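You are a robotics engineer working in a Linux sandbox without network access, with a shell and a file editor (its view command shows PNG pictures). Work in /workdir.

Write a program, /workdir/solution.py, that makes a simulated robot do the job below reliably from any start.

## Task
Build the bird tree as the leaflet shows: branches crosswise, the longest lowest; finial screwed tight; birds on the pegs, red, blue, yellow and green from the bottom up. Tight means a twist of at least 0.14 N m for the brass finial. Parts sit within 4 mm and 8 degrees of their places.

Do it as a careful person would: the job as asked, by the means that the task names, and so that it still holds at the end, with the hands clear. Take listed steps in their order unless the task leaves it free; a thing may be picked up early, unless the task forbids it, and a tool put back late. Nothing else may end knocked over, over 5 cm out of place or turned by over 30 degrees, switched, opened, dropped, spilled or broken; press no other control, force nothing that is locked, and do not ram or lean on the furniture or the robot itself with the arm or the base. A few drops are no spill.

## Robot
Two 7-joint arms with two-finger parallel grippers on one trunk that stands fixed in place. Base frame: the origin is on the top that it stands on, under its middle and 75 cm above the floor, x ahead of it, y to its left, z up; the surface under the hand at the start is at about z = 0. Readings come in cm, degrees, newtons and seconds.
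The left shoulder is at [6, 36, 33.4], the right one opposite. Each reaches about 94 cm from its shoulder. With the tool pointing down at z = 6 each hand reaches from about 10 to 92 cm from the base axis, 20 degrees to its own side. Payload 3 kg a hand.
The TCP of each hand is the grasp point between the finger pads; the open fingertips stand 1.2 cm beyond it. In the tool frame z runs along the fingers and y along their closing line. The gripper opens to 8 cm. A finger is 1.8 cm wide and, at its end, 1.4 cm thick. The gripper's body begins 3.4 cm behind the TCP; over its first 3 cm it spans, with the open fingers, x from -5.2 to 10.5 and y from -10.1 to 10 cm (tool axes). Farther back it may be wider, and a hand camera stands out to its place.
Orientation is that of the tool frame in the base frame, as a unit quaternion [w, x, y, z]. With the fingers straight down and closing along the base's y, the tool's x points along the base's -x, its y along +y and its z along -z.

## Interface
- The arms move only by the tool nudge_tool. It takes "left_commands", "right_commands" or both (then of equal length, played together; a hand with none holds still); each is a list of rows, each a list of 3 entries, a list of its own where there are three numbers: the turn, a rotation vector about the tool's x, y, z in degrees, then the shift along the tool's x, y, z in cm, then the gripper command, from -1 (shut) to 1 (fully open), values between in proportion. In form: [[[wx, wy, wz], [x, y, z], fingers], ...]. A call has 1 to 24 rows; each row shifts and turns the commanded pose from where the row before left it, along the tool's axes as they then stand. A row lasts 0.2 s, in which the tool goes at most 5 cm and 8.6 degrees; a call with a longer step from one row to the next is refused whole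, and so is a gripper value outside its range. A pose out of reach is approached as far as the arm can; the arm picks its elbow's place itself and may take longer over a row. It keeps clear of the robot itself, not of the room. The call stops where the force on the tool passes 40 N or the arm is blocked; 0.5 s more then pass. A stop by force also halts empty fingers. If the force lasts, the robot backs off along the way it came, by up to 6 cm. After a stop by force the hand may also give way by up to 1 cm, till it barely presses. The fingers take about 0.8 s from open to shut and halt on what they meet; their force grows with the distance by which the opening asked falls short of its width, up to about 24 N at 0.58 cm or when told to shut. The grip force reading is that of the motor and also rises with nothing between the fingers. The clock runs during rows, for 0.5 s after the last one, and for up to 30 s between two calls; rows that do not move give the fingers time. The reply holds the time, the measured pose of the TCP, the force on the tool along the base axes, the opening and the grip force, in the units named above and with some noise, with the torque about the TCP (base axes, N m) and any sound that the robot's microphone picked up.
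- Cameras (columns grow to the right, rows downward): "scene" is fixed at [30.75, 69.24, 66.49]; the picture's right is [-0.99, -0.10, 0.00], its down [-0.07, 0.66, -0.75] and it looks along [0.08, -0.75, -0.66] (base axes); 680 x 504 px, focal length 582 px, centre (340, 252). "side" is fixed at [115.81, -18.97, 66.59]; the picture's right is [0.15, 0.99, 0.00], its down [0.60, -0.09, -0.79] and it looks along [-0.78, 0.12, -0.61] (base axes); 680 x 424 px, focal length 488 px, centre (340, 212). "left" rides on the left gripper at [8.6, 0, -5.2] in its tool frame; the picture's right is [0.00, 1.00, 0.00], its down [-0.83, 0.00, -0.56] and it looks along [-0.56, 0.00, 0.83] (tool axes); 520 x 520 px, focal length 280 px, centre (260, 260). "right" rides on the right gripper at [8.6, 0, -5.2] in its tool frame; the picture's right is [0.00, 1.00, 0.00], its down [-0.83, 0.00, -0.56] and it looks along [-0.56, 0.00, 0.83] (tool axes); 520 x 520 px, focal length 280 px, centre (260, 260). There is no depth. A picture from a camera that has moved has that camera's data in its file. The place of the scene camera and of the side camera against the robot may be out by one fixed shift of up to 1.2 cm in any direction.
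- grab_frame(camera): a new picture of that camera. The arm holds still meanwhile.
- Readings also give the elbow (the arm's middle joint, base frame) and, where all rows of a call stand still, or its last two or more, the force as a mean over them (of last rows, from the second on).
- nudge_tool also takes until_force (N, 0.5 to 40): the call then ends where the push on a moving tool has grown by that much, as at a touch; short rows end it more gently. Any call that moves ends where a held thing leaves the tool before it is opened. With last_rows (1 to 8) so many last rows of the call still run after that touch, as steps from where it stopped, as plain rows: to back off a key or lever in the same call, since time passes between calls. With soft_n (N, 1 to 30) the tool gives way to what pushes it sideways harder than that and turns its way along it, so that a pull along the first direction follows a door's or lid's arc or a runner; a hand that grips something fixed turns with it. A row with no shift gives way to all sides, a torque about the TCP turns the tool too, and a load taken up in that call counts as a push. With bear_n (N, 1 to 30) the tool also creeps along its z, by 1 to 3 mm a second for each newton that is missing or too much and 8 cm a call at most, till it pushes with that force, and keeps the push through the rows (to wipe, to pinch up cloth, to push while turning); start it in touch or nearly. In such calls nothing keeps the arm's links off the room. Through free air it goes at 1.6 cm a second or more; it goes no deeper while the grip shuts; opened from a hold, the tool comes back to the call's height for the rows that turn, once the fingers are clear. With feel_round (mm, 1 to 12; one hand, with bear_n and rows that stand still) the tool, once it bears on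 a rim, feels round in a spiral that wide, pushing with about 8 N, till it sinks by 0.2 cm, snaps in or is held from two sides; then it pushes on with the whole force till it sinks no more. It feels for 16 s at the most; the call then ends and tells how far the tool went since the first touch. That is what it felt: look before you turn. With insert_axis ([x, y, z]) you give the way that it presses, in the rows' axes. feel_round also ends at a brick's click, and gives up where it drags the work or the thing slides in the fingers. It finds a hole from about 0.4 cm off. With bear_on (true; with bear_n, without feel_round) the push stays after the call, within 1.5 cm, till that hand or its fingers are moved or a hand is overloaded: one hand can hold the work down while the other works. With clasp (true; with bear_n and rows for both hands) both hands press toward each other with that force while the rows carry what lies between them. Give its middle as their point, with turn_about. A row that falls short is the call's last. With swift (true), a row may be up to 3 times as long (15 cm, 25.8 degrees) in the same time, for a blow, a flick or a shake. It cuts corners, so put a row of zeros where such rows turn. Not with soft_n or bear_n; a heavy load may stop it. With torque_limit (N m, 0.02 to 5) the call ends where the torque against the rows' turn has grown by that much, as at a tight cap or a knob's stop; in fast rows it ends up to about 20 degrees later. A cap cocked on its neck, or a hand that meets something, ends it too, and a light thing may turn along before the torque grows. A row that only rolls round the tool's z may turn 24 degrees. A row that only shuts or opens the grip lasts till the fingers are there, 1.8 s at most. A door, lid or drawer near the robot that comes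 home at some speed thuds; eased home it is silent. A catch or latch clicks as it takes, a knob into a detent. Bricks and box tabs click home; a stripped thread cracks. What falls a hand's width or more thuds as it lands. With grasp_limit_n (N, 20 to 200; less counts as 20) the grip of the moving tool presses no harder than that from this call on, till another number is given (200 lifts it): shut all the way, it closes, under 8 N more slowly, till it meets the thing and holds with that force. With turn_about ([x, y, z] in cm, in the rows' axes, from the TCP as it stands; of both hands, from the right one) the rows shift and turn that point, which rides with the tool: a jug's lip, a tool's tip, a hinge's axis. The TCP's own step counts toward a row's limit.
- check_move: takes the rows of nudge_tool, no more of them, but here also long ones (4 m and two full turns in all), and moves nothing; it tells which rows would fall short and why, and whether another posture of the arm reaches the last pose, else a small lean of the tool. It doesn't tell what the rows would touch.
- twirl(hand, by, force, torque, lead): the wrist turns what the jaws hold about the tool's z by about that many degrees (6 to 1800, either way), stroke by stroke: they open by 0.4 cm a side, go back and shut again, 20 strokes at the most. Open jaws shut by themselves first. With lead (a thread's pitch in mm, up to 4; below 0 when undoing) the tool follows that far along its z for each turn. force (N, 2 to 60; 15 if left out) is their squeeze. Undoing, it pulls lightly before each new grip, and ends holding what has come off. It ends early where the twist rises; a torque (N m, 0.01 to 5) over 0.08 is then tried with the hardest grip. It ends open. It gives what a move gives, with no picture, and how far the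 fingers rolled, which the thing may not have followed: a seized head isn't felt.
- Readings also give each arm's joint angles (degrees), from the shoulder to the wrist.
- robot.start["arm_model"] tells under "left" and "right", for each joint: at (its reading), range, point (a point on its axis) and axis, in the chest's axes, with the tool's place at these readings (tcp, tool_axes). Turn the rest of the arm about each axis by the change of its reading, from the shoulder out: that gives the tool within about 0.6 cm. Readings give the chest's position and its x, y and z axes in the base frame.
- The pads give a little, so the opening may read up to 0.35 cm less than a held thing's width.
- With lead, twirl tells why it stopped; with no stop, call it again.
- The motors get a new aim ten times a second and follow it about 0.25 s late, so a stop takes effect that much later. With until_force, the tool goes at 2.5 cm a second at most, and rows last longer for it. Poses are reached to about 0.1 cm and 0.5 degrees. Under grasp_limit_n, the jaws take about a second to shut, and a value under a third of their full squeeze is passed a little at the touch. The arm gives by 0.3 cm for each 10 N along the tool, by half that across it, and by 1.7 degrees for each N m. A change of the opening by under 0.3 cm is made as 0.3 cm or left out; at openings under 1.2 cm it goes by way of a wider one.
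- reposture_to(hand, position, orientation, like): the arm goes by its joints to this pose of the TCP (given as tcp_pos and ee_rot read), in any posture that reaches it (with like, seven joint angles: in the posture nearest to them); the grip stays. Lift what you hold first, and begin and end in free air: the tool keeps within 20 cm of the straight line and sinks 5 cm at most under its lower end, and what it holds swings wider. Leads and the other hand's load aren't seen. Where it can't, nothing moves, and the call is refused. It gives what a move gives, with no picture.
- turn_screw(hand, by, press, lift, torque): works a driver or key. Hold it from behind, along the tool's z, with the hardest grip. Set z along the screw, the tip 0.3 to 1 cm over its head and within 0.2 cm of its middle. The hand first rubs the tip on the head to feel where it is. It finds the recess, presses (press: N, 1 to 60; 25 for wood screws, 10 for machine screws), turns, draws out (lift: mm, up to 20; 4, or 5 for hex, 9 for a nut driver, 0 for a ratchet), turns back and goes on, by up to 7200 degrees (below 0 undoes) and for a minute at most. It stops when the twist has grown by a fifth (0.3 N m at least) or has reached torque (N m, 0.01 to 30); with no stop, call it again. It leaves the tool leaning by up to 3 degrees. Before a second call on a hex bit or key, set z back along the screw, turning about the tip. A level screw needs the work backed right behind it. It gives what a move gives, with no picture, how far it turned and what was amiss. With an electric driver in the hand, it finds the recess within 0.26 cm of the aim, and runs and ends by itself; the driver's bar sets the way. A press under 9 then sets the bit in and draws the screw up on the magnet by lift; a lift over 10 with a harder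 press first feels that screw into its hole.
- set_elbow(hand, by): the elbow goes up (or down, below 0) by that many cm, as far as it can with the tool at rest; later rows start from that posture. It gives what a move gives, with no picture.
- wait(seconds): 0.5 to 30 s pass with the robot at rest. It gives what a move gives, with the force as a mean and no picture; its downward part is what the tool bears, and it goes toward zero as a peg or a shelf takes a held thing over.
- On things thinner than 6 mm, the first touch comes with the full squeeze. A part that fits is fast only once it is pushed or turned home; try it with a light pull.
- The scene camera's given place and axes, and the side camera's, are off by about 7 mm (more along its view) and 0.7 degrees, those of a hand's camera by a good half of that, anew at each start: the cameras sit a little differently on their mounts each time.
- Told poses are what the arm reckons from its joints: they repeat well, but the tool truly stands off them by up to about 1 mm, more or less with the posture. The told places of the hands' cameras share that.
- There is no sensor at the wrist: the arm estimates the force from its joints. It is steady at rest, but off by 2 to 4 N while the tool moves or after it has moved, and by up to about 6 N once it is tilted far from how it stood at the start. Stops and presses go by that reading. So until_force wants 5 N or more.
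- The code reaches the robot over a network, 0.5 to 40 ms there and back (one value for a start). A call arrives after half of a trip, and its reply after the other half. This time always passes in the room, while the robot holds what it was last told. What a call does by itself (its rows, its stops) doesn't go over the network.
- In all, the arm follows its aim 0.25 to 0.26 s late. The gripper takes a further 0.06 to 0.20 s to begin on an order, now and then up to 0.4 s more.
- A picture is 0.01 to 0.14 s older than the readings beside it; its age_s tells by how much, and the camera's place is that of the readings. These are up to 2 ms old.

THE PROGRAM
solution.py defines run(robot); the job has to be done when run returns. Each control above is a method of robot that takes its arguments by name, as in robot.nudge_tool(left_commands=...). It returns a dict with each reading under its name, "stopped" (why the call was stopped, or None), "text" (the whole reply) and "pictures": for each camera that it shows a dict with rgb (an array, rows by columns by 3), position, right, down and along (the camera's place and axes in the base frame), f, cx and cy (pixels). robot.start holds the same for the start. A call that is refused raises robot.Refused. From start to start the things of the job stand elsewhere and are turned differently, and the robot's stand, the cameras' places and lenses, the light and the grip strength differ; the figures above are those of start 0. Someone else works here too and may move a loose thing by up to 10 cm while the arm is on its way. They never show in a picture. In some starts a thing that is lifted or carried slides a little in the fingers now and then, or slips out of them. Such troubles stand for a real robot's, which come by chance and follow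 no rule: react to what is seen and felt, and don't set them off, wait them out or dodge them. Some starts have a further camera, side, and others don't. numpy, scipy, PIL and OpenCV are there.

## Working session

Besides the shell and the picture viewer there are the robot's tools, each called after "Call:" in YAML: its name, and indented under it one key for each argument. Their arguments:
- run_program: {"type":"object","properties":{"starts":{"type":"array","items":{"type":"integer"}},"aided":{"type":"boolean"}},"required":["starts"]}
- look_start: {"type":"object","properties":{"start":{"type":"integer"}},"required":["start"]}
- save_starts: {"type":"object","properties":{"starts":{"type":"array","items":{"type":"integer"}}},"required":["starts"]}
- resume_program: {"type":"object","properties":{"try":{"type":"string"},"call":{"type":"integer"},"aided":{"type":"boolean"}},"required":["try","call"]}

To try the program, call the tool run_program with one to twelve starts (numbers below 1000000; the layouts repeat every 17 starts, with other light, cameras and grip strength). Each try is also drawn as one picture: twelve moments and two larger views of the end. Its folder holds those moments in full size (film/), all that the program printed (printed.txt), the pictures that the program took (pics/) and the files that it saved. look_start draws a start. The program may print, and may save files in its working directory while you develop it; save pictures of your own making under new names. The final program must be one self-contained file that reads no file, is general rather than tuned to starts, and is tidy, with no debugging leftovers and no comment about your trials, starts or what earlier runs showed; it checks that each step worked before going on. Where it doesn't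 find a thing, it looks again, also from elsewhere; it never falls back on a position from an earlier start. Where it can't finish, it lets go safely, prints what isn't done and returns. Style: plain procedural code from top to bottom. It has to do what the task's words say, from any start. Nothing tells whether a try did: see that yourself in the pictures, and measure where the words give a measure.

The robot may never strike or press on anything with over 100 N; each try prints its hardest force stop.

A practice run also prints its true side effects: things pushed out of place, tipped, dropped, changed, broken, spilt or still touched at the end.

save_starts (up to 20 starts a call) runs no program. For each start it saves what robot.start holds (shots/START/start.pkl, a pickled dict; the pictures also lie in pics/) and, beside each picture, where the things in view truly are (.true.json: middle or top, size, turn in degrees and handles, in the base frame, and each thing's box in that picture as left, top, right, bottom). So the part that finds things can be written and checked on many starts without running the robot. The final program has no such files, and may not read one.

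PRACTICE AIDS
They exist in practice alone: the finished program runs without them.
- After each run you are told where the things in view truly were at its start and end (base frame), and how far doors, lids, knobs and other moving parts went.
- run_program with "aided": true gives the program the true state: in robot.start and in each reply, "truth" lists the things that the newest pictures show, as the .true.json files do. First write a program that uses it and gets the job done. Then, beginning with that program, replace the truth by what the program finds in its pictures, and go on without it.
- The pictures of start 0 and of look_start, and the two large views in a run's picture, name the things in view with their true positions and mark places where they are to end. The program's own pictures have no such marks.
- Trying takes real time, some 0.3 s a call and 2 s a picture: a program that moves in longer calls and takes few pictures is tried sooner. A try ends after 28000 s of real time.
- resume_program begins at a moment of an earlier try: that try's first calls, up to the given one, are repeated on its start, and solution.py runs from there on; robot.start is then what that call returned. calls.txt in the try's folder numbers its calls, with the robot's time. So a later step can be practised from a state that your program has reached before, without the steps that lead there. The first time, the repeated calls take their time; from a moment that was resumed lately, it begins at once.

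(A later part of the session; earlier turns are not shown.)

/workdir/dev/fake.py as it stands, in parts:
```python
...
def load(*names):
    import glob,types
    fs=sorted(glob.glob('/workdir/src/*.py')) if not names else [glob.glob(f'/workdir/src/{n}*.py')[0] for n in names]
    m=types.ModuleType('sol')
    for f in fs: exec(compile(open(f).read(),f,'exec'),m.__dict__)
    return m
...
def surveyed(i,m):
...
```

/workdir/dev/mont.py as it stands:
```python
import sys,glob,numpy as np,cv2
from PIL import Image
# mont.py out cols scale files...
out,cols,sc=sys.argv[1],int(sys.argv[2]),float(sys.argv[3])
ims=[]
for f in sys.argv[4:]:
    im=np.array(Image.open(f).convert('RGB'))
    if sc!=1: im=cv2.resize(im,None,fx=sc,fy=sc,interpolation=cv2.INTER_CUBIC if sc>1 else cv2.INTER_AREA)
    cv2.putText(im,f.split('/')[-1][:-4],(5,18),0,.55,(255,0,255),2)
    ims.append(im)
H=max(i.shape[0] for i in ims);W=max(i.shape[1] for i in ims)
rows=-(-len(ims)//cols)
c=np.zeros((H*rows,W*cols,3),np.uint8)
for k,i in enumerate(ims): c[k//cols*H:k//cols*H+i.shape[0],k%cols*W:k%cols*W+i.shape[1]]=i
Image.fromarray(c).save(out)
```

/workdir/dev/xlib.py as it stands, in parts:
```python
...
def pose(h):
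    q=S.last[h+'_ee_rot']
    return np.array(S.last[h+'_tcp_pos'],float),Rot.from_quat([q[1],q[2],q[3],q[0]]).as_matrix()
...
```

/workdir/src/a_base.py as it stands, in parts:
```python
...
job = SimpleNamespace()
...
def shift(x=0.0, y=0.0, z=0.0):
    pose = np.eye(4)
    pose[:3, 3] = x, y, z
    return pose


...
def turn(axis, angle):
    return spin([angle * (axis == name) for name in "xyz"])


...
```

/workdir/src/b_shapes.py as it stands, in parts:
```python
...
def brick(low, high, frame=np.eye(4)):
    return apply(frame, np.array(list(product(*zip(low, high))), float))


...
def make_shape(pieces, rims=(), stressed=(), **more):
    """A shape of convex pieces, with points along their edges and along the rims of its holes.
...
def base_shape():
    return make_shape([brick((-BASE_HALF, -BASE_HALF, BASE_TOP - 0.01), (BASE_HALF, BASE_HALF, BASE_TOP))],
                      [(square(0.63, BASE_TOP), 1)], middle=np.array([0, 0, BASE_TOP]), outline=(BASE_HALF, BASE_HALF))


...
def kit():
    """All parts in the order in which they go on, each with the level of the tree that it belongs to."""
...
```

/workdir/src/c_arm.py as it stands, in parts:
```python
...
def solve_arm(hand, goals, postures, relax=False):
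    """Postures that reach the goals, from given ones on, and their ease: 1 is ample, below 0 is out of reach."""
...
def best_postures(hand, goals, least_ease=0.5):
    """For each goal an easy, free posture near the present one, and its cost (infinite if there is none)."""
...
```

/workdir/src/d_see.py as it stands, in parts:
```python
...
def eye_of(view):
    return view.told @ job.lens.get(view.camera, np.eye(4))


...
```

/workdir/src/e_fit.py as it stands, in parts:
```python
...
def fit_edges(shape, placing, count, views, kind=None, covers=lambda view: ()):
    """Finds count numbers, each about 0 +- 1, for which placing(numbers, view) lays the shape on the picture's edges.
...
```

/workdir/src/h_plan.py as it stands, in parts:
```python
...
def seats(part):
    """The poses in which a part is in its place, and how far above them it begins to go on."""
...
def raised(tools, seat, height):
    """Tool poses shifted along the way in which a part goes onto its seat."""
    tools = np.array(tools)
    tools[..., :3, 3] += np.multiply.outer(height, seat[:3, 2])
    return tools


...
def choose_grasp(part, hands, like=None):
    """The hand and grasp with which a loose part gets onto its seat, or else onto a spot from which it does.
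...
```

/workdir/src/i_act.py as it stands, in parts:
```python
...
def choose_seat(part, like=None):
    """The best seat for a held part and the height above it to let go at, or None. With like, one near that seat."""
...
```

Call:
resume_program:
  try: "013_start1"
  call: 249
  aided: true

```text
start 1: the program ran to its end; ended at 1109 s after 393 calls; force stops 0; side effects: none; picture: runs/014_start1/film.png
truly, at the start (base frame, cm): square tree stem middle [41.7, -44.0, 2.5], turned -103.0 degrees; wooden spacer middle [68.6, 2.6, 1.4], turned -96.0 degrees; perching bird middle [43.0, -0.5, 3.1], turned -18.0 degrees; perching bird middle [49.2, 9.9, 3.1], turned 157.0 degrees; perching bird middle [58.6, 17.4, 3.1], turned 49.0 degrees; wooden spacer middle [58.4, 1.5, 2.8], turned -32.0 degrees; long branch middle [52.3, -41.5, 2.2], turned 90.0 degrees; perching bird middle [65.8, -1.8, 3.1], turned -89.0 degrees; longest branch middle [47.0, -47.0, 2.2], turned 90.0 degrees; wooden spacer middle [69.7, 18.1, 1.4], turned 90.0 degrees; perching bird middle [57.8, 7.7, 3.1], turned -150.0 degrees; perching bird middle [47.6, 24.8, 3.1], turned 45.0 degrees; perching bird middle [35.7, 20.1, 1.9], turned -60.0 degrees; wooden spacer middle [52.7, 19.2, 2.8], turned 35.0 degrees; shortest branch middle [63.6, -34.7, 2.2], turned 90.0 degrees; perching bird middle [69.3, -7.6, 1.9], turned -180.0 degrees
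truly, at the end (base frame, cm): square tree stem middle [52.5, -17.0, 11.8], turned -91.0 degrees; wooden spacer middle [52.6, -16.9, 14.0], turned 55.0 degrees; perching bird middle [52.2, -6.7, 10.0], turned 90.0 degrees; perching bird middle [52.1, -27.3, 10.0], turned 90.0 degrees; perching bird middle [43.3, -16.7, 14.2], turned 91.0 degrees; wooden spacer middle [52.5, -16.9, 9.8], turned -95.0 degrees; long branch middle [52.5, -17.0, 12.3], turned 178.0 degrees; perching bird middle [60.9, -17.2, 14.2], turned 91.0 degrees; longest branch middle [52.5, -17.0, 8.1], turned -91.0 degrees; wooden spacer middle [52.6, -16.9, 18.1], turned 178.0 degrees; perching bird middle [52.1, -23.3, 18.4], turned 89.0 degrees; perching bird middle [52.3, -10.5, 18.4], turned 89.0 degrees; perching bird middle [47.4, -16.8, 22.6], turned 90.0 degrees; wooden spacer middle [52.5, -17.0, 5.6], turned 61.0 degrees; shortest branch middle [52.6, -16.9, 20.7], turned 179.0 degrees; perching bird middle [56.9, -17.0, 22.6], turned 88.0 degrees
spacer 3: out of the right arm's reach
first blue bird: out of the right arm's reach
second blue bird: out of the left arm's reach
second blue bird: out of the left arm's reach
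first green bird: the hand met something on its way
first green bird: the hand met something on its way
first green bird: out of the right arm's reach
```

```bash
cd /workdir; cut -c1-170 runs/014_start1/log.txt
```

```text
[249 391s] === spacer 3 [14.54 19.88  1.17] lean 89 real 462
[249 391s]   grasp right w3.0 g0.5 c3.3 (16.9 19.6 1.8 h-6 t14 r0)  [2s]
[250 394s]   SETBACK out of the right arm's reach
[250 394s]   grasp right w3.0 g0.5 c4.1 (16.8 19.6 1.8 h174 t-6 r0)  [1s]
[255 399s]   refit spacer 3 q0.78/0.78 moved [-0.   -0.05  0.28] rot 180 err[ 0.11 -0.    0.08] l89.9/90 h174/-96.0
[255 399s]   grasp right w3.0 g0.3 c4.4 (16.7 19.6 1.6 h174 t-8 r0)  [0s]
[257 404s]   feel (16.7 19.6 1.6 h174 t-8 r0) short 0.00 off [-0.   -0.03 -0.01] F [1.4, -0.8, 0.7] w3.92
[260 406s]   in hand q0.76 w2.74 d[0.05 0.01 0.11] r[-0.15 -0.43  0.05] err[ 0.01  0.01 -0.03] l90.3/90 h-7/-96.0
[260 406s]   mount
[260 406s]   seat (-0.1 0.4 13.2 h-90 t-98 r0) drop 4.0
[265 412s]   in hand q0.78 w2.74 d[-0.01 -0.01  0.02] r[-0.16  0.04 -0.53] err[ 0.04 -0.09  0.02] l0.9/179 h-91/67.0
[265 412s]   mate q0.42 d[-0.08 -0.09 -0.03] r[-0.21 -0.64 -1.22] err[-0.01 -0.02 -0.19] l0.8/1 h-2/-90.0
[265 412s]   seat (-0.1 0.3 13.1 h-91 t-99 r-1) drop 4.0
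[268 415s]    ! nudge_tool stopped in row 10 (right hand): the force on the tool changed by as much as was asked; the commanded pose now  
[268 417s]   feel (-0.1 0.4 20.7 h-91 t-99 r-1) short 0.98 off [-0.    0.01  0.98] F [-2.9, 0.0, 0.9] w2.74
[271 419s]    ! nudge_tool stopped in row 13 (right hand): the force on the tool changed by as much as was asked; the commanded pose now  
[271 423s]   feel (0.0 0.4 20.7 h-91 t-99 r-1) short 0.47 off [-0.01 -0.03  0.47] F [-3.3, 0.9, 2.9] w2.74
[272 426s]   feel (0.0 0.3 17.1 h-91 t-99 r-1) short 0.00 off [ 0.03 -0.06 -0.05] F [-3.1, -1.3, -0.5] w2.74
[278 432s]   mate q0.67 d[ 0.11 -0.13  0.01] r[0.88 0.22 0.88] err[ 0.07  0.01 -0.17] l0.2/0 h-1/-90.0
[278 432s]   seated True q0.84 d[ 0.07 -0.01  0.1 ] r[ 0.08 -0.06 -0.  ] err[ 0.03 -0.01 -0.07] l0.3/180 h-1/59.0
[278 432s] === 15 cm branch [  4.98 -31.99   1.2 ] lean 1 real 537
[278 432s]   grasp right w2.8 g0.3 c3.0 (5.0 -32.0 2.9 h-90 t-20 r1)  [1s]
[283 440s]   refit 15 cm branch q0.82/0.82 moved [-0.02 -0.14  0.  ] rot 3 
[283 440s]   grasp right w2.8 g0.3 c2.4 (4.9 -32.1 2.9 h-88 t-20 r-1)  [0s]
[285 445s]   feel (4.9 -32.1 2.9 h-88 t-20 r-1) short 0.00 off [ 0.07  0.08 -0.03] F [-0.9, 0.5, 0.7] w4.54
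[288 447s]   in hand q0.71 w2.74 d[0.03 0.01 0.04] r[0.37 0.89 0.28] 
[288 447s]   mount
[288 447s]   seat (-0.0 0.1 17.1 h-91 t-19 r0) drop 3.0
[292 452s]   in hand q0.66 w2.74 d[-0.    0.    0.01] r[-0.4  -0.35 -0.13] 
[292 452s]   mate q0.75 d[ 0.06  0.07 -0.02] r[-0.37  0.6   1.42] err[ 0.02  0.02 -0.19] l0.5/0 h1/-90.0
[292 452s]   seat (0.0 0.2 17.1 h-89 t-20 r0) drop 3.0
[295 459s]   feel (0.0 0.2 21.5 h-89 t-20 r0) short 0.00 off [0.03 0.09 0.03] F [0.5, -2.3, 0.2] w2.74
[296 460s]   feel (0.0 0.2 20.1 h-89 t-20 r0) short 0.00 off [-0.05  0.07  0.05] F [1.1, 0.2, 1.1] w2.74
[302 467s]   mate q0.63 d[-0.17 -0.09  0.03] r[ 0.21 -0.48 -0.29] err[-0.06 -0.04 -0.17] l0.0/0 h0/-90.0
[302 467s]   seated True q0.74 d[ 0.   -0.01  0.02] r[ 0.14 -0.23  0.02] 
[302 467s] === spacer 4 [15.48 35.19  1.48] lean 89 real 591
[302 467s]   grasp left w3.0 g0.1 c3.7 (17.1 35.2 1.6 h1 t14 r0)  [1s]
[308 478s]   refit spacer 4 q0.74/0.74 moved [ 0.   -0.01  0.01] rot 180 err[-0.03  0.04  0.11] l88.9/90 h-180/90.0
[308 478s]   grasp left w3.0 g0.1 c3.2 (17.1 35.2 1.6 h0 t16 r0)  [1s]
[310 483s]   feel (17.1 35.2 1.6 h0 t16 r0) short 0.00 off [ 0.03 -0.01  0.01] F [-0.1, -1.7, -1.2] w4.79
[313 486s]   in hand q0.72 w2.74 d[ 0.06 -0.01  0.13] r[0.07 0.82 0.42] err[ 0.04  0.05 -0.04] l89.5/90 h-177/90.0
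[313 486s]   mount
[313 486s]   seat (-0.4 -0.1 18.1 h30 t-74 r0) drop 2.0
[318 492s]   in hand q0.78 w2.74 d[-0.01  0.    0.01] r[-0.16  0.04 -0.07] err[ 0.01  0.04 -0.04] l179.7/1 h30/-172.0
[318 492s]   mate q0.70 d[ 0.15  0.18 -0.05] r[-0.6   0.63 -0.75] err[-0.02  0.04 -0.22] l0.9/0 h-0/-90.0
[318 492s]   seat (-0.3 0.0 18.0 h30 t-73 r1) drop 2.0
[321 499s]   feel (-0.2 0.1 21.4 h30 t-73 r1) short 0.00 off [ 0.02 -0.03  0.05] F [1.6, 2.8, 5.7] w2.74
[322 501s]   feel (-0.2 0.0 20.0 h30 t-73 r1) short 0.00 off [ 0.03 -0.03  0.08] F [2.8, 2.5, 6.1] w2.74
[329 508s]   mate q0.65 d[ 0.01 -0.09  0.01] r[0.38 0.07 0.99] err[-0.02  0.02 -0.2 ] l0.7/0 h1/-90.0
[329 508s]   seated True q0.82 d[-0.  -0.1  0.1] r[ 0.36 -0.2   0.  ] err[ 0.05  0.05 -0.1 ] l0.5/0 h1/-180.0
[329 508s] === 12 cm branch [ 11.06 -17.68   1.27] lean 1 real 643
[329 508s]   grasp right w2.8 g0.3 c2.8 (11.1 -17.7 3.0 h91 t-21 r-1)  [1s]
[336 517s]   refit 12 cm branch q0.81/0.81 moved [ 0.04 -0.04 -0.04] rot 1 err[ 0.07 -0.08 -0.05] l0.5/0 h90/90.0
[336 517s]   grasp right w2.8 g0.3 c2.5 (11.1 -17.7 2.9 h90 t-20 r-0)  [0s]
[338 522s]   feel (11.1 -17.7 2.9 h90 t-20 r-0) short 0.00 off [0.03 0.03 0.05] F [0.8, -1.7, 0.3] w4.61
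[341 524s]   in hand q0.62 w2.74 d[-0.01  0.02  0.07] r[-0.46  0.37 -0.17] err[ 0.09 -0.08 -0.1 ] l0.8/0 h90/90.0
[341 524s]   mount
[341 524s]   seat (-0.0 0.1 21.4 h-179 t-20 r-1) drop 0.0
[346 529s]   in hand q0.57 w2.74 d[-0.   -0.    0.02] r[ 0.11  0.61 -0.03] err[ 0.08 -0.03 -0.11] l1.3/1 h-180/-179.0
[346 529s]   mate q0.69 d[-0.05 -0.13  0.1 ] r[ 0.64 -0.24 -2.48] err[-0.04  0.   -0.11] l0.6/0 h-2/-90.0
[346 529s]   seat (-0.1 -0.0 21.5 h178 t-19 r-0) drop 0.0
[349 535s]   feel (-0.1 -0.0 21.7 h178 t-19 r-0) short 0.00 off [ 0.07 -0.   -0.02] F [-0.9, -3.6, 0.9] w2.74
[350 536s]   feel (-0.1 -0.0 21.5 h178 t-19 r-0) short 0.00 off [0.07 0.01 0.03] F [-1.7, -2.8, 2.0] w2.74
[356 543s]   mate q0.69 d[0.05 0.06 0.01] r[-0.5  -0.05  1.77] err[ 0.02 -0.03 -0.1 ] l0.4/0 h-0/-90.0
[356 543s]   seated True q0.69 d[ 0.   -0.02  0.07] r[-0.23  0.79 -1.7 ] err[ 0.07 -0.03 -0.  ] l0.4/0 h178/178.0
[356 543s] === finial [12.12  2.98  1.2 ] lean 0 real 696
[356 543s]   grasp right w2.4 g0.4 c5.4 (12.3 2.9 2.9 h150 t-30 r0) standing_costs [3s]
[362 552s]   refit finial q0.83/0.83 moved [-0.06 -0.04  0.  ] rot 0 
[362 552s]   grasp right w2.4 g0.4 c5.2 (12.2 2.8 2.9 h150 t-30 r0) standing_costs [0s]
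[364 557s]   feel (12.2 2.8 2.9 h150 t-30 r0) short 0.00 off [0.06 0.02 0.01] F [-1.6, -0.3, -0.5] w4.21
[367 560s]   in hand q0.73 w2.45 d[ 0.01  0.01 -0.  ] r[-0.16 -0.09  0.04] 
[367 560s]   mount
[367 560s]   seat None
[367 560s]   put_down
[372 568s]   feel (0.0 18.2 3.0 h-90 t-30 r-0) short 0.00 off [-0.02  0.04 -0.02] F [-0.1, -1.8, 0.6] w2.45
[374 571s]   put_down done None 
[374 571s]   grasp right w2.4 g0.3 c2.4 (0.0 18.0 2.7 h-135 t0 r0)  [1s]
[379 576s]   refit finial q0.86/0.86 moved [0.02 0.09 0.  ] rot 120 
[379 576s]   grasp right w2.4 g0.4 c2.2 (0.0 18.1 3.0 h-135 t-0 r0)  [0s]
[381 580s]   feel (0.0 18.1 3.0 h-135 t-0 r0) short 0.00 off [-0.02  0.01 -0.02] F [1.4, -1.1, 0.0] w4.25
[384 583s]   in hand q0.79 w2.45 d[0.03 0.01 0.02] r[ 0.19 -0.15  0.16] 
[384 583s]   mount
[384 583s]   seat (0.0 0.0 22.7 h-120 t-0 r0) drop 0.0
[389 587s]   in hand q0.76 w2.45 d[ 0.01 -0.01 -0.  ] r[-0.26 -0.27  0.42] 
[389 587s]   mate q0.62 d[ 0.04 -0.06 -0.03] r[ 0.36  0.31 -0.52] err[ 0.01 -0.02 -0.13] l0.7/0 h-1/-90.0
[389 587s]   seat (0.1 -0.0 22.6 h-120 t-1 r1) drop 0.0
[392 590s]    ! nudge_tool stopped in row 7 (right hand): the force on the tool changed by as much as was asked; the commanded pose now l 
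[392 593s]   feel (0.1 -0.0 23.0 h-120 t-1 r1) short 0.27 off [0.01 0.06 0.27] F [1.7, -1.2, 1.2] w2.45
[393 593s]    ! nudge_tool stopped in row 3 (right hand): the force on the tool changed by as much as was asked; the commanded pose now l 
[393 594s]   feel (0.1 -0.0 22.6 h-120 t-1 r1) short 0.67 off [0.01 0.06 0.67] F [0.6, -0.6, 1.2] w2.45
[393 594s]   screw_tight
[394 594s]    ! twirl  ['fingers rolled: 720.0']
[395 644s]    ! twirl  ['fingers rolled: 720.0']
[396 694s]    ! twirl  ['fingers rolled: 720.0']
[397 745s]    ! twirl the twist at the wrist rose to the torque asked for ['fingers rolled: 57.0', 'stopped: the twist at the wrist rose to the torque asked for']
[397 762s]   screw_tight done True [ 52.73 -17.    22.85]
[403 769s]   mate q0.00 d[0. 0. 0.] r[0. 0. 0.] err[ 0.01 -0.02 -0.13] l0.7/0 h-1/-92.0
[403 769s]   seated True q0.71 d[-0.01  0.09  0.01] r[-0.1  -0.25 -0.  ] 
[403 769s] === first red bird [-3.17 27.41  1.2 ] lean 0 real 1590
[403 769s]   grasp right w2.8 g0.3 c2.8 (-2.9 27.5 2.9 h-151 t-22 r0)  [3s]
[408 776s]   refit first red bird q0.81/0.81 moved [ 0.03 -0.07  0.  ] rot 0 err[ 0.09  0.05 -0.04] l0.0/0 h67/157.0
[408 776s]   grasp right w2.8 g0.3 c2.6 (-2.9 27.5 2.9 h-151 t-22 r0)  [0s]
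[410 781s]   feel (-2.9 27.5 2.9 h-151 t-22 r0) short 0.00 off [-0.03  0.03 -0.04] F [-0.6, -1.8, -0.8] w4.61
[413 783s]   in hand q0.78 w2.56 d[-0.    0.02  0.  ] r[-0.2  -0.35 -0.88] err[0.08 0.08 0.04] l0.5/0 h68/157.0
[413 783s]   mount
[413 783s]   seat (0.4 -10.5 9.8 h142 t-24 r-1) drop 0.0
[418 790s]   in hand q0.70 w2.56 d[-0.01  0.01  0.  ] r[-0.24  0.19 -0.39] err[ 0.09  0.   -0.01] l1.3/2 h0/89.0
[418 790s]   mate q0.73 d[ 0.14  0.04 -0.02] r[ 0.07 -0.31 -1.77] err[ 0.11  0.07 -0.12] l1.1/0 h-90/-90.0
[418 790s]   seat (0.2 -10.4 9.8 h142 t-23 r-2) drop 0.0
[421 796s]   feel (0.2 -10.4 9.9 h142 t-23 r-2) short 0.00 off [-0.06 -0.04 -0.01] F [-0.3, -2.8, 0.0] w2.56
[427 802s]   mate q0.68 d[ 0.03 -0.13  0.31] r[-2.89  1.31 -0.33] err[ 0.18 -0.08  0.09] l4.1/1 h-91/-91.0
[427 802s]   seated True q0.69 d[-0.17  0.09 -0.13] r[-0.88 -4.06 -0.9 ] err[ 0.11 -0.01 -0.01] l0.2/1 h-1/90.0
[427 802s] === second red bird [-9.66 16.2   1.2 ] lean 0 real 1646
[427 802s]   grasp right w2.8 g0.3 c3.8 (-9.6 15.9 2.9 h110 t-22 r0)  [1s]
[433 810s]   refit second red bird q0.78/0.78 moved [ 0.06 -0.09  0.  ] rot 0 err[ 0.1  -0.06 -0.04] l0.0/0 h-108/-18.0
[433 810s]   grasp right w2.8 g0.3 c3.6 (-9.5 15.9 2.9 h109 t-22 r0)  [0s]
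[435 814s]   feel (-9.5 15.9 2.9 h109 t-22 r0) short 0.00 off [ 0.04 -0.05  0.  ] F [0.1, -2.6, 0.2] w4.54
[438 816s]   in hand q0.68 w2.56 d[-0.01  0.01 -0.01] r[-0.04  0.06  1.62] err[ 0.09 -0.06  0.  ] l0.5/0 h-110/-18.0
[438 816s]   mount
[438 816s]   seat (0.6 10.5 10.3 h-141 t-25 r4) drop 0.0
[443 822s]   in hand q0.74 w2.56 d[-0.   -0.01  0.  ] r[0.19 0.2  0.48] err[ 0.08 -0.04  0.05] l3.8/4 h-0/91.0
[443 822s]   mate q0.66 d[-0.02 -0.   -0.32] r[4.61 1.52 0.27] err[ 0.09 -0.1  -0.22] l2.7/1 h-90/-91.0
[443 822s]   seat (0.3 10.4 10.3 h-141 t-20 r3) drop 0.0
[446 828s]   feel (0.3 10.4 10.3 h-141 t-20 r3) short 0.00 off [-0.01  0.01  0.02] F [-2.4, -1.9, -0.1] w2.56
[452 835s]   mate q0.77 d[-0.05  0.02  0.04] r[-2.53 -2.21 -0.02] err[ 0.09 -0.04 -0.08] l1.9/0 h-90/-91.0
[452 835s]   seated True q0.72 d[-0.09 -0.04  0.  ] r[ 0.46 -1.5   0.93] err[ 0.04 -0.01  0.03] l1.0/0 h1/90.0
[452 835s] === first blue bird [ 6.32 34.21  1.2 ] lean 0 real 1696
[452 835s]   grasp right w2.8 g0.3 c3.3 (6.3 34.3 3.0 h-71 t-15 r0)  [2s]
[453 838s]   SETBACK out of the right arm's reach
[453 838s]   grasp right w2.8 g0.3 c3.4 (6.2 34.4 3.0 h-48 t-30 r0)  [2s]
[458 845s]   refit first blue bird q0.79/0.79 moved [ 0.04 -0.08 -0.  ] rot 0 err[ 0.05 -0.07 -0.04] l0.0/0 h-41/49.0
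[458 845s]   grasp right w2.8 g0.3 c3.4 (6.2 34.3 3.0 h-48 t-30 r0)  [0s]
[460 850s]   feel (6.2 34.3 3.0 h-48 t-30 r0) short 0.00 off [ 0.01 -0.02  0.  ] F [1.1, -1.4, 1.8] w4.54
[463 852s]   in hand q0.65 w2.56 d[0.02 0.02 0.02] r[-0.08 -0.7   0.19] err[ 0.13 -0.09  0.06] l0.5/0 h-41/49.0
[463 852s]   mount
[463 852s]   seat (-9.3 -0.0 14.1 h-7 t-31 r-0) drop 0.0
[468 858s]   in hand q0.71 w2.56 d[ 0. -0. -0.] r[0.03 0.02 0.07] err[ 0.1 -0.   0.1] l0.4/1 h-0/90.0
[468 858s]   mate q0.73 d[ 0.21  0.1  -0.09] r[ 3.92  0.07 -1.65] err[ 0.04  0.09 -0.12] l3.6/0 h179/178.0
[468 858s]   seat (-9.1 0.5 14.0 h-7 t-31 r4) drop 0.0
[471 864s]   feel (-9.1 0.5 14.1 h-7 t-31 r4) short 0.00 off [-0.05  0.05  0.07] F [1.0, -3.2, 1.4] w2.56
[479 874s]   mate q0.76 d[-0.12 -0.01  0.12] r[-3.99  1.33 -0.49] err[-0.    0.01 -0.1 ] l1.6/2 h178/178.0
[479 874s]   seated True q0.70 d[0.13 0.   0.02] r[-0.18 -1.08  1.26] err[ 0.08 -0.01 -0.01] l2.7/2 h1/91.0
[479 874s] === second blue bird [12.91 15.28  1.2 ] lean 0 real 1763
[479 874s]   grasp left w2.8 g0.3 c3.7 (12.7 15.1 2.9 h39 t-22 r0)  [2s]
[485 883s]   refit second blue bird q0.81/0.81 moved [-0.09  0.06 -0.  ] rot 0 err[-0.01  0.09 -0.04] l0.0/0 h-179/-89.0
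[485 883s]   grasp left w2.8 g0.3 c3.5 (12.6 15.2 2.9 h38 t-22 r0)  [0s]
[487 888s]   feel (12.6 15.2 2.9 h38 t-22 r0) short 0.00 off [ 0.01 -0.02 -0.06] F [0.2, -0.6, 1.6] w4.54
[490 890s]   in hand q0.78 w2.56 d[-0.01 -0.02 -0.01] r[-0.34 -0.18  0.78] err[-0.04  0.1   0.  ] l0.2/0 h180/-90.0
[490 890s]   mount
[490 890s]   seat (9.0 -0.1 14.3 h-142 t-21 r-1) drop 0.0
[490 890s]   SETBACK out of the left arm's reach
[490 890s]   mount
[490 890s]   seat (9.0 -0.1 14.3 h-142 t-21 r-1) drop 0.0
[490 890s]   SETBACK out of the left arm's reach
[490 890s]   mount
[490 890s]   seat None
[490 890s]   put_down
[493 897s]   feel (-8.7 21.9 2.9 h158 t-23 r-0) short 0.00 off [-0.   -0.    0.07] F [0.5, -2.5, -0.8] w2.56
[495 900s]   put_down done None 
[495 900s]   grasp right w2.8 g0.3 c2.9 (-8.9 21.9 3.0 h150 t-22 r0)  [1s]
[502 910s]   refit second blue bird q0.83/0.83 moved [ 0.07 -0.03 -0.  ] rot 0 err[ 0.06 -0.03 -0.04] l0.0/0 h-60/30.0
[502 910s]   grasp right w2.8 g0.3 c2.5 (-8.8 21.9 3.0 h150 t-22 r0)  [0s]
[504 915s]   feel (-8.8 21.9 3.0 h150 t-22 r0) short 0.00 off [ 0.01  0.01 -0.02] F [0.0, -0.9, 0.2] w4.57
[507 917s]   in hand q0.74 w2.59 d[-0.  0.  0.] r[-0.43 -0.47  0.93] err[ 0.04 -0.04 -0.04] l0.4/1 h-61/30.0
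[507 917s]   mount
[507 917s]   seat (8.9 -0.1 14.4 h-149 t-21 r-1) drop 0.0
[512 922s]   in hand q0.74 w2.59 d[-0.    0.01 -0.  ] r[-0.31 -0.12  0.08] err[ 0.09  0.01 -0.01] l1.7/1 h-0/91.0
[512 922s]   mate q0.73 d[-0.03  0.01 -0.14] r[2.25 0.85 0.  ] err[-0.04  0.06 -0.24] l3.1/2 h178/178.0
[512 922s]   seat (8.8 -0.0 14.4 h-149 t-22 r-3) drop 0.0
[515 928s]   feel (8.8 -0.0 14.5 h-149 t-22 r-3) short 0.00 off [ 0.01  0.04 -0.  ] F [-1.5, -1.3, 0.6] w2.59
[521 935s]   mate q0.69 d[0.15 0.01 0.11] r[-2.01 -2.21  0.23] err[ 0.14  0.03 -0.03] l0.2/0 h178/178.0
[521 935s]   seated True q0.74 d[-0.16  0.02 -0.02] r[ 0.08 -0.15  0.62] err[ 0.08 -0.01  0.02] l0.4/0 h1/91.0
[521 935s] === first yellow bird [-4.7  41.63  1.2 ] lean 0 real 1841
[521 935s]   grasp left w2.8 g0.3 c3.4 (-4.3 41.6 2.9 h173 t-38 r0)  [2s]
[527 944s]   refit first yellow bird q0.80/0.80 moved [-0.02 -0.06  0.  ] rot 0 err[-0.    0.01 -0.04] l0.0/0 h-45/45.0
[527 944s]   grasp left w2.8 g0.3 c3.0 (-4.3 41.5 2.9 h173 t-38 r0)  [0s]
[529 949s]   feel (-4.3 41.5 2.9 h173 t-38 r0) short 0.00 off [ 0.02  0.01 -0.03] F [0.9, -3.2, 0.5] w4.54
[532 952s]   in hand q0.72 w2.56 d[-0.    0.01 -0.  ] r[-0.34  0.55 -0.81] err[-0.03  0.    0.02] l1.0/0 h-45/45.0
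[532 952s]   mount
[532 952s]   seat (0.3 6.9 18.0 h-143 t-37 r-1) drop 0.0
[536 956s]   in hand q0.70 w2.56 d[ 0. -0.  0.] r[-0.07  0.2  -0.29] err[ 0.07  0.01 -0.01] l0.8/1 h0/89.0
[536 956s]   mate q0.70 d[ 0.15 -0.    0.09] r[ 0.15 -0.72 -1.25] 
[536 956s]   seat (0.6 6.8 18.2 h-143 t-37 r-1) drop 0.0
[539 961s]   feel (0.6 6.8 18.2 h-143 t-37 r-1) short 0.00 off [ 0.01 -0.01  0.01] F [-0.5, -3.4, 0.3] w2.56
[546 970s]   mate q0.69 d[ 0.01 -0.04  0.01] r[2.26 5.46 0.12] 
[546 970s]   seated True q0.76 d[-0.05 -0.01  0.18] r[ 1.15 -1.62 -0.63] err[ 0.07  0.12 -0.01] l4.2/5 h-1/89.0
[546 970s] === second yellow bird [ 5.04 25.22  1.2 ] lean 0 real 1891
[546 970s]   grasp left w3.5 g1.4 c4.1 (5.3 24.9 3.4 h-150 t-7 r7)  [2s]
[552 978s]   refit second yellow bird q0.83/0.83 moved [-0.02  0.01  0.  ] rot 0 err[-0.    0.15 -0.04] l0.0/0 h120/-150.0
[552 978s]   grasp left w3.5 g1.4 c3.8 (5.3 24.9 3.4 h-150 t-7 r7)  [0s]
[554 983s]   feel (5.3 24.9 3.4 h-150 t-7 r7) short 0.00 off [-0.08  0.03  0.02] F [1.6, -2.1, -0.8] w5.26
[557 985s]   in hand q0.80 w3.31 d[-0.02  0.02 -0.03] r[-0.49  0.83  0.31] err[0.08 0.16 0.  ] l0.9/1 h120/-150.0
[557 985s]   mount
[557 985s]   seat (-0.4 -5.9 19.4 h91 t-1 r4) drop 0.0
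[562 990s]   in hand q0.71 w3.31 d[-0.  0. -0.] r[0.26 0.19 0.52] err[ 0.1  -0.01  0.01] l6.0/7 h-1/90.0
[562 990s]   mate q0.70 d[-0.    0.    0.01] r[-0.88  0.12  0.22] 
[562 990s]   seat (-0.4 -5.9 19.4 h91 t-1 r5) drop 0.0
[565 996s]   feel (-0.4 -5.9 19.4 h91 t-1 r5) short 0.00 off [ 0.04 -0.09 -0.04] F [1.7, -0.3, 1.1] w3.31
[575 1012s]   mate q0.73 d[ 0.    0.03 -0.11] r[ 0.23 -5.44  0.28] 
[575 1012s]   seated True q0.79 d[-0.02  0.02  0.11] r[ 0.18 -1.55 -0.95] err[0.08 0.06 0.01] l0.6/0 h-1/89.0
[575 1012s] === first green bird [16.79  9.85  0.  ] lean 0 real 1944
[575 1012s]   grasp right w2.8 g0.3 c2.5 (16.8 10.0 1.8 h-98 t-15 r0)  [2s]
[581 1024s]   refit first green bird q0.84/0.84 moved [-0.02 -0.04  0.  ] rot 1 err[ 0.05 -0.03 -0.04] l0.0/0 h90/-180.0
[581 1024s]   grasp right w2.8 g0.3 c2.1 (16.8 10.0 1.8 h-82 t-22 r0)  [0s]
[583 1026s]    ! nudge_tool stopped in row 12 (right hand): the force on the tool changed by as much as was asked; the commanded pose now  
[583 1028s]   feel (16.8 10.0 1.8 h-82 t-22 r0) short 0.88 off [-0.02  0.31  0.82] F [-1.4, -1.1, 2.2] w3.67
[583 1028s]   SETBACK the hand met something on its way
[584 1030s]   grasp right w2.8 g0.3 c2.2 (16.7 10.0 1.8 h-75 t-22 r0)  [2s]
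[589 1035s]   refit first green bird q0.82/0.82 moved [-0.01  0.01  0.  ] rot 0 err[ 0.04 -0.02 -0.04] l0.0/0 h90/-180.0
[589 1035s]   grasp right w2.8 g0.3 c2.2 (16.7 10.0 1.8 h-75 t-22 r0)  [0s]
[591 1036s]    ! nudge_tool stopped in row 13 (right hand): the force on the tool changed by as much as was asked; the commanded pose now  
[591 1039s]   feel (16.7 10.0 1.8 h-75 t-22 r0) short 0.82 off [0.02 0.32 0.75] F [-1.0, -0.3, 0.6] w3.67
[591 1039s]   SETBACK the hand met something on its way
[592 1041s]   grasp right w2.8 g0.3 c2.5 (16.8 10.1 1.8 h-90 t-38 r0)  [2s]
[593 1044s]   SETBACK out of the right arm's reach
[593 1044s]   grasp right w2.8 g0.3 c2.7 (16.8 9.9 1.8 h-120 t-15 r0)  [2s]
[598 1050s]   refit first green bird q0.82/0.82 moved [0.   0.01 0.  ] rot 0 err[ 0.04 -0.01 -0.04] l0.0/0 h90/-180.0
[598 1050s]   grasp right w2.8 g0.3 c2.5 (16.8 9.9 1.8 h-120 t-15 r0)  [0s]
[600 1054s]   feel (16.8 9.9 1.8 h-120 t-15 r0) short 0.00 off [0.08 0.07 0.16] F [2.1, 1.6, 3.6] w3.64
[603 1056s]   in hand q0.74 w2.56 d[-0.08  0.01 -0.13] r[ 0.03 -0.63 -0.43] err[ 0.02  0.01 -0.03] l0.4/0 h91/180.0
[603 1056s]   mount
[603 1056s]   seat (4.9 0.2 22.5 h150 t-16 r-1) drop 0.0
[608 1061s]   in hand q0.64 w2.56 d[-0.    0.02 -0.01] r[-0.51  0.09 -0.43] err[ 0.1   0.01 -0.06] l0.2/1 h0/89.0
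[608 1061s]   mate q0.72 d[ 0.14 -0.04  0.04] r[-1.9   0.27 -1.  ] err[ 0.03  0.02 -0.09] l1.4/0 h179/179.0
[608 1061s]   seat (5.0 -0.1 22.6 h149 t-16 r0) drop 0.0
[611 1066s]   feel (5.0 -0.1 22.6 h149 t-16 r0) short 0.00 off [-0.04 -0.04  0.01] F [-0.7, -2.2, 1.3] w2.56
[617 1073s]   mate q0.68 d[ 0.11 -0.05  0.21] r[ 2.08 -5.43  0.21] err[ 0.13 -0.01  0.01] l5.5/6 h179/179.0
[617 1073s]   seated True q0.71 d[-0.2  -0.04 -0.03] r[ 0.62  0.04 -1.74] err[ 0.11 -0.02 -0.02] l5.5/6 h-2/88.0
[617 1073s] === second green bird [-17.3  37.    0. ] lean 0 real 2026
[617 1073s]   grasp right w2.8 g0.3 c2.7 (-17.4 36.9 1.8 h38 t-15 r0)  [2s]
[622 1080s]   refit second green bird q0.80/0.80 moved [ 0.08 -0.04  0.  ] rot 1 err[ 0.    0.02 -0.04] l0.0/0 h-150/-60.0
[622 1080s]   grasp right w2.8 g0.3 c2.8 (-17.3 36.9 1.8 h37 t-15 r0)  [0s]
[624 1085s]   feel (-17.3 36.9 1.8 h37 t-15 r0) short 0.00 off [ 0.01  0.03 -0.04] F [0.7, -1.3, -0.9] w4.57
[627 1088s]   in hand q0.76 w2.56 d[-0.01  0.02 -0.01] r[ 0.27 -0.01 -0.43] err[ 0.   -0.03  0.05] l0.2/0 h-150/-60.0
[627 1088s]   mount
[627 1088s]   seat (-4.4 0.2 23.1 h-173 t-20 r0) drop 0.0
[632 1094s]   in hand q0.74 w2.56 d[ 0. -0.  0.] r[-0.12  0.12  0.04] err[ 0.14 -0.01  0.03] l5.6/5 h-0/90.0
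[632 1094s]   mate q0.65 d[-0.02  0.02 -0.09] r[-0.74  1.42 -0.31] err[ 0.08  0.   -0.08] l4.0/6 h178/179.0
[632 1094s]   seat (-4.5 0.3 22.9 h-173 t-19 r1) drop 0.0
[635 1100s]   feel (-4.5 0.3 23.0 h-173 t-19 r1) short 0.00 off [0.05 0.01 0.02] F [0.0, -0.5, 2.2] w2.56
[641 1106s]   mate q0.63 d[-0.11 -0.01 -0.16] r[2.15 4.4  0.3 ] err[ 0.01  0.03 -0.14] l2.2/0 h179/179.0
[641 1106s]   seated True q0.75 d[ 0.14 -0.07  0.1 ] r[ 2.21  0.04 -1.18] err[ 0.04  0.02 -0.03] l0.3/0 h-1/90.0
[642 1109s] END real 2080 []
```

View /workdir/runs/014_start1/film.png

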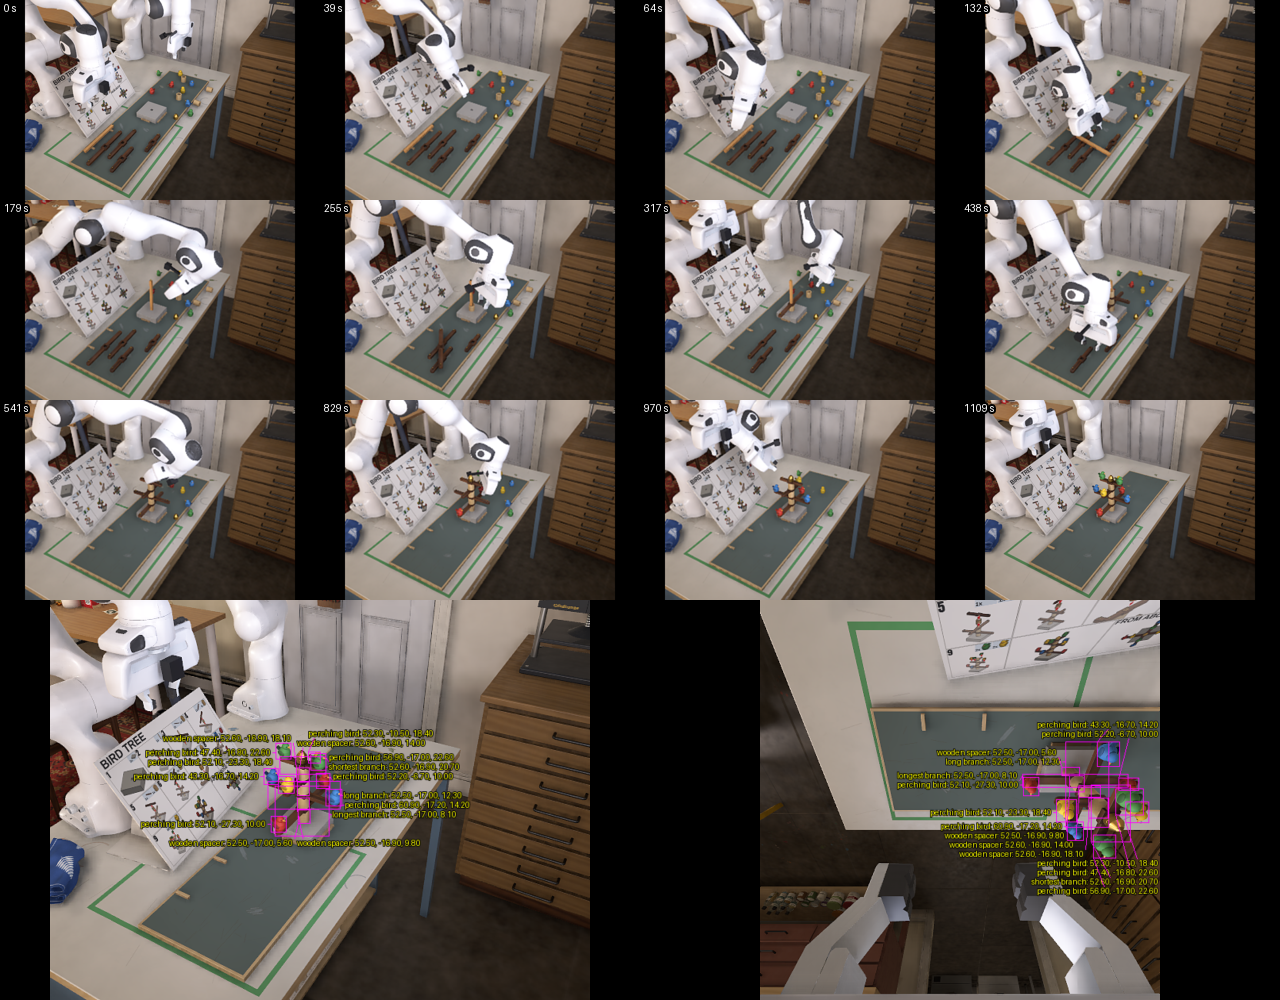

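```bash
cd /workdir/dev; cat >> fake.py <<'E'
def restore(m,run,n):
    "job as at a checkpoint"
    state,now,start=pickle.load(open(glob.glob(f'/workdir/runs/{run}*/ck/{n}.pkl')[0],'rb'))
    vars(m.job).clear();vars(m.job).update(state);m.job.now=now;m.job.robot=types.SimpleNamespace(start=start,Refused=Refused);m.job.worked_out={}
    return next(p for p in m.job.parts if not p.built)
def refit_case(m,run,name,kit=[]):
    "job as at a kept fit; gives the part, the views and the record"
    D=pickle.load(open(glob.glob(f'/workdir/runs/{run}*/fits/{name}*.pkl')[0],'rb'));J=m.job
    for k in ('site','lens','cast','leaflet','now'): setattr(J,k,D[k])
    if not kit: kit+=m.kit()
    J.parts=[types.SimpleNamespace(shape=k.shape,**p) for k,p in zip(kit,D['parts'])]
    J.base=types.SimpleNamespace(kind=None,shape=m.base_shape(),pose=D['base'],seat=J.site)
    V=[types.SimpleNamespace(**{**v,'rgb':v['rgb'].astype(np.float32),'kinds':{}}) for v in D['views']]
    return J.parts[D['index']],V,D
E
cat > d1.py <<'E'
from fake import *
np.set_printoptions(precision=2,suppress=True,linewidth=170)
m=load();inv=np.linalg.inv
p=restore(m,'014',490);h=p.hand
seat,drop=m.choose_seat(p);poses,entry=m.seats(p);above=m.raised(seat@inv(p.in_hand),poses[0],entry+.7)
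e,c=m.best_postures(h,above[None],.1);print(e,c,m.solve_arm(h,above[None],e)[1])
for s in (-3,0,3): print(m.solve_arm(h,(above@m.shift(0,s,-4))[None],e))
p=restore(m,'014',452);h,g=m.choose_grasp(p,m.HANDS);T=p.pose@g.taken
e,c=m.best_postures(h,T[None],.1);print(h,e,c,m.solve_arm(h,T[None],e)[1])
for s in (-3,0,3): print(m.solve_arm(h,(T@m.shift(0,s,-7))[None],e))
print(m.job.robot.start['arm_model'][h]['range'])
# board size
for i in (1,13,4,7,10,3):
    V=surveyed(i,m);sh=m.make_shape([m.brick((-13.25,-43.75,1.19),(13.25,43.75,1.2))],middle=np.zeros(3),outline=(1,1))
    out=[]
    for w in (0,.3,.6):
        def placing(n,v): return inv(m.eye_of(v))@m.job.site@m.shift(.1*n[0],.1*n[1])@m.turn('z',.2*n[2])@np.diag([1+(w+.05*n[3])/13.25,1+(w+.05*n[4])/43.75,1,1])
        n,q,a=m.fit_edges(sh,placing,5,V);out.append((np.array([.1*n[0],.1*n[1],.2*n[2],13.25+w+.05*n[3],43.75+w+.05*n[4],q])))
    print(i,*out)
E
python d1.py; python mont.py o.png 2 1.5 $(ls ../runs/014_start1/pics/*right.png | head -0) 2>/dev/null; ls ../runs/014_start1/pics | tail -50 | tr '\n' ' '
```

```text
600_left.json 600_left.png 602_left.json 602_left.png 607_left.json 607_left.png 610_left.json 610_left.png 612_left.json 612_left.png 622_left.json 622_left.png 625_left.json 625_left.png 630_right.json 630_right.png 632_right.json 632_right.png 638_right.json 638_right.png 640_right.json 640_right.png 647_right.json 647_right.png 649_right.json 649_right.png 654_right.json 654_right.png 657_right.json 657_right.png 659_right.json 659_right.png 666_right.json 666_right.png 668_right.json 668_right.png 672_right.json 672_right.png 674_right.json 674_right.png 679_right.json 679_right.png 682_right.json 682_right.png 684_right.json 684_right.png 691_right.json 691_right.png 693_right.json 693_right.png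 Traceback (most recent call last):
  File "/workdir/dev/d1.py", line 5, in <module>
    seat,drop=m.choose_seat(p);poses,entry=m.seats(p);above=m.raised(seat@inv(p.in_hand),poses[0],entry+.7)
                                                                     ~~~~^~~~~~~~~~~~~~~
ValueError: matmul: Input operand 0 does not have enough dimensions (has 0, gufunc core with signature (n?,k),(k,m?)->(n?,m?) requires 1)
```

```bash
cd /workdir/dev; sed -i "s/p=restore(m,'014',490);h=p.hand/p=restore(m,'014',490);h=p.hand;m.job.failed=[]/" d1.py; python d1.py; sed -n '581,584p' ../runs/014_start1/calls.txt; du -sh ../runs/01[34]*; df -h /workdir | tail -1
```

```text
[[35.62 56.16  6.04 58.07 16.81 70.75 71.09]] [1.58] [1.55]
(array([[34.88, 69.77, 10.42, 28.58, 11.1 , 85.54, 75.88]]), array([-1.]))
(array([[34.64, 54.93,  5.87, 54.76, 16.53, 75.46, 71.49]]), array([1.29]))
(array([[33.53, 46.37,  5.99, 69.77, 17.57, 69.47, 69.02]]), array([2.35]))
right [[ 48.24  66.35  -0.26  56.89 -14.26  64.79 -54.25]] [1.11] [1.48]
(array([[ 49.41,  77.38,  -2.61,  26.67, -10.58,  83.11, -58.81]]), array([-1.]))
(array([[ 49.38,  61.92,   0.15,  54.77, -13.8 ,  71.47, -54.58]]), array([1.29]))
(array([[ 50.22,  54.42,   0.32,  68.4 , -14.36,  65.74, -52.05]]), array([2.27]))
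[[-164.0, 164.0], [-99.0, 99.0], [-164.0, 164.0], [6.0, 174.0], [-164.0, 164.0], [-33.0, 179.0], [-209.0, 119.0]]
1 [-0.01 -0.24  0.05 13.42 43.74  0.67] [-0.01  0.01  0.05 13.42 43.99  0.65] [-0.3   0.31  0.07 13.72 44.29  0.43]
13 [ 0.02 -0.05 -0.03 13.44 43.91  0.66] [ 0.02 -0.05 -0.03 13.45 43.91  0.66] [-0.21  0.11 -0.02 13.67 44.08  0.42]
4 [ 0.26 -0.08  0.03 13.21 43.9   0.66] [-0.02 -0.08  0.04 13.48 43.91  0.63] [ 0.28  0.16  0.04 13.78 44.16  0.42]
7 [-0.01 -0.04 -0.08 13.44 43.92  0.69] [-0.01 -0.04 -0.08 13.44 43.92  0.69] [-0.31 -0.13 -0.06 13.74 44.53  0.45]
10 [-0.03 -0.05  0.09 13.45 43.95  0.61] [-0.03 -0.05  0.09 13.46 43.95  0.61] [ 0.25  0.24  0.09 13.74 44.24  0.38]
3 [-0.27 -0.02 -0.01 13.16 43.95  0.72] [ 0.01 -0.02 -0.01 13.44 43.95  0.64] [-0.3  -0.18  0.02 13.76 44.5   0.39]
581 1023.8 s grab_frame
582 1025.5 s nudge_tool
583 1028.5 s nudge_tool
584 1029.9 s nudge_tool
143M	../runs/013_start1
342M	../runs/014_start1
/dev/vda        252G  3.3G   78G   5% /
```

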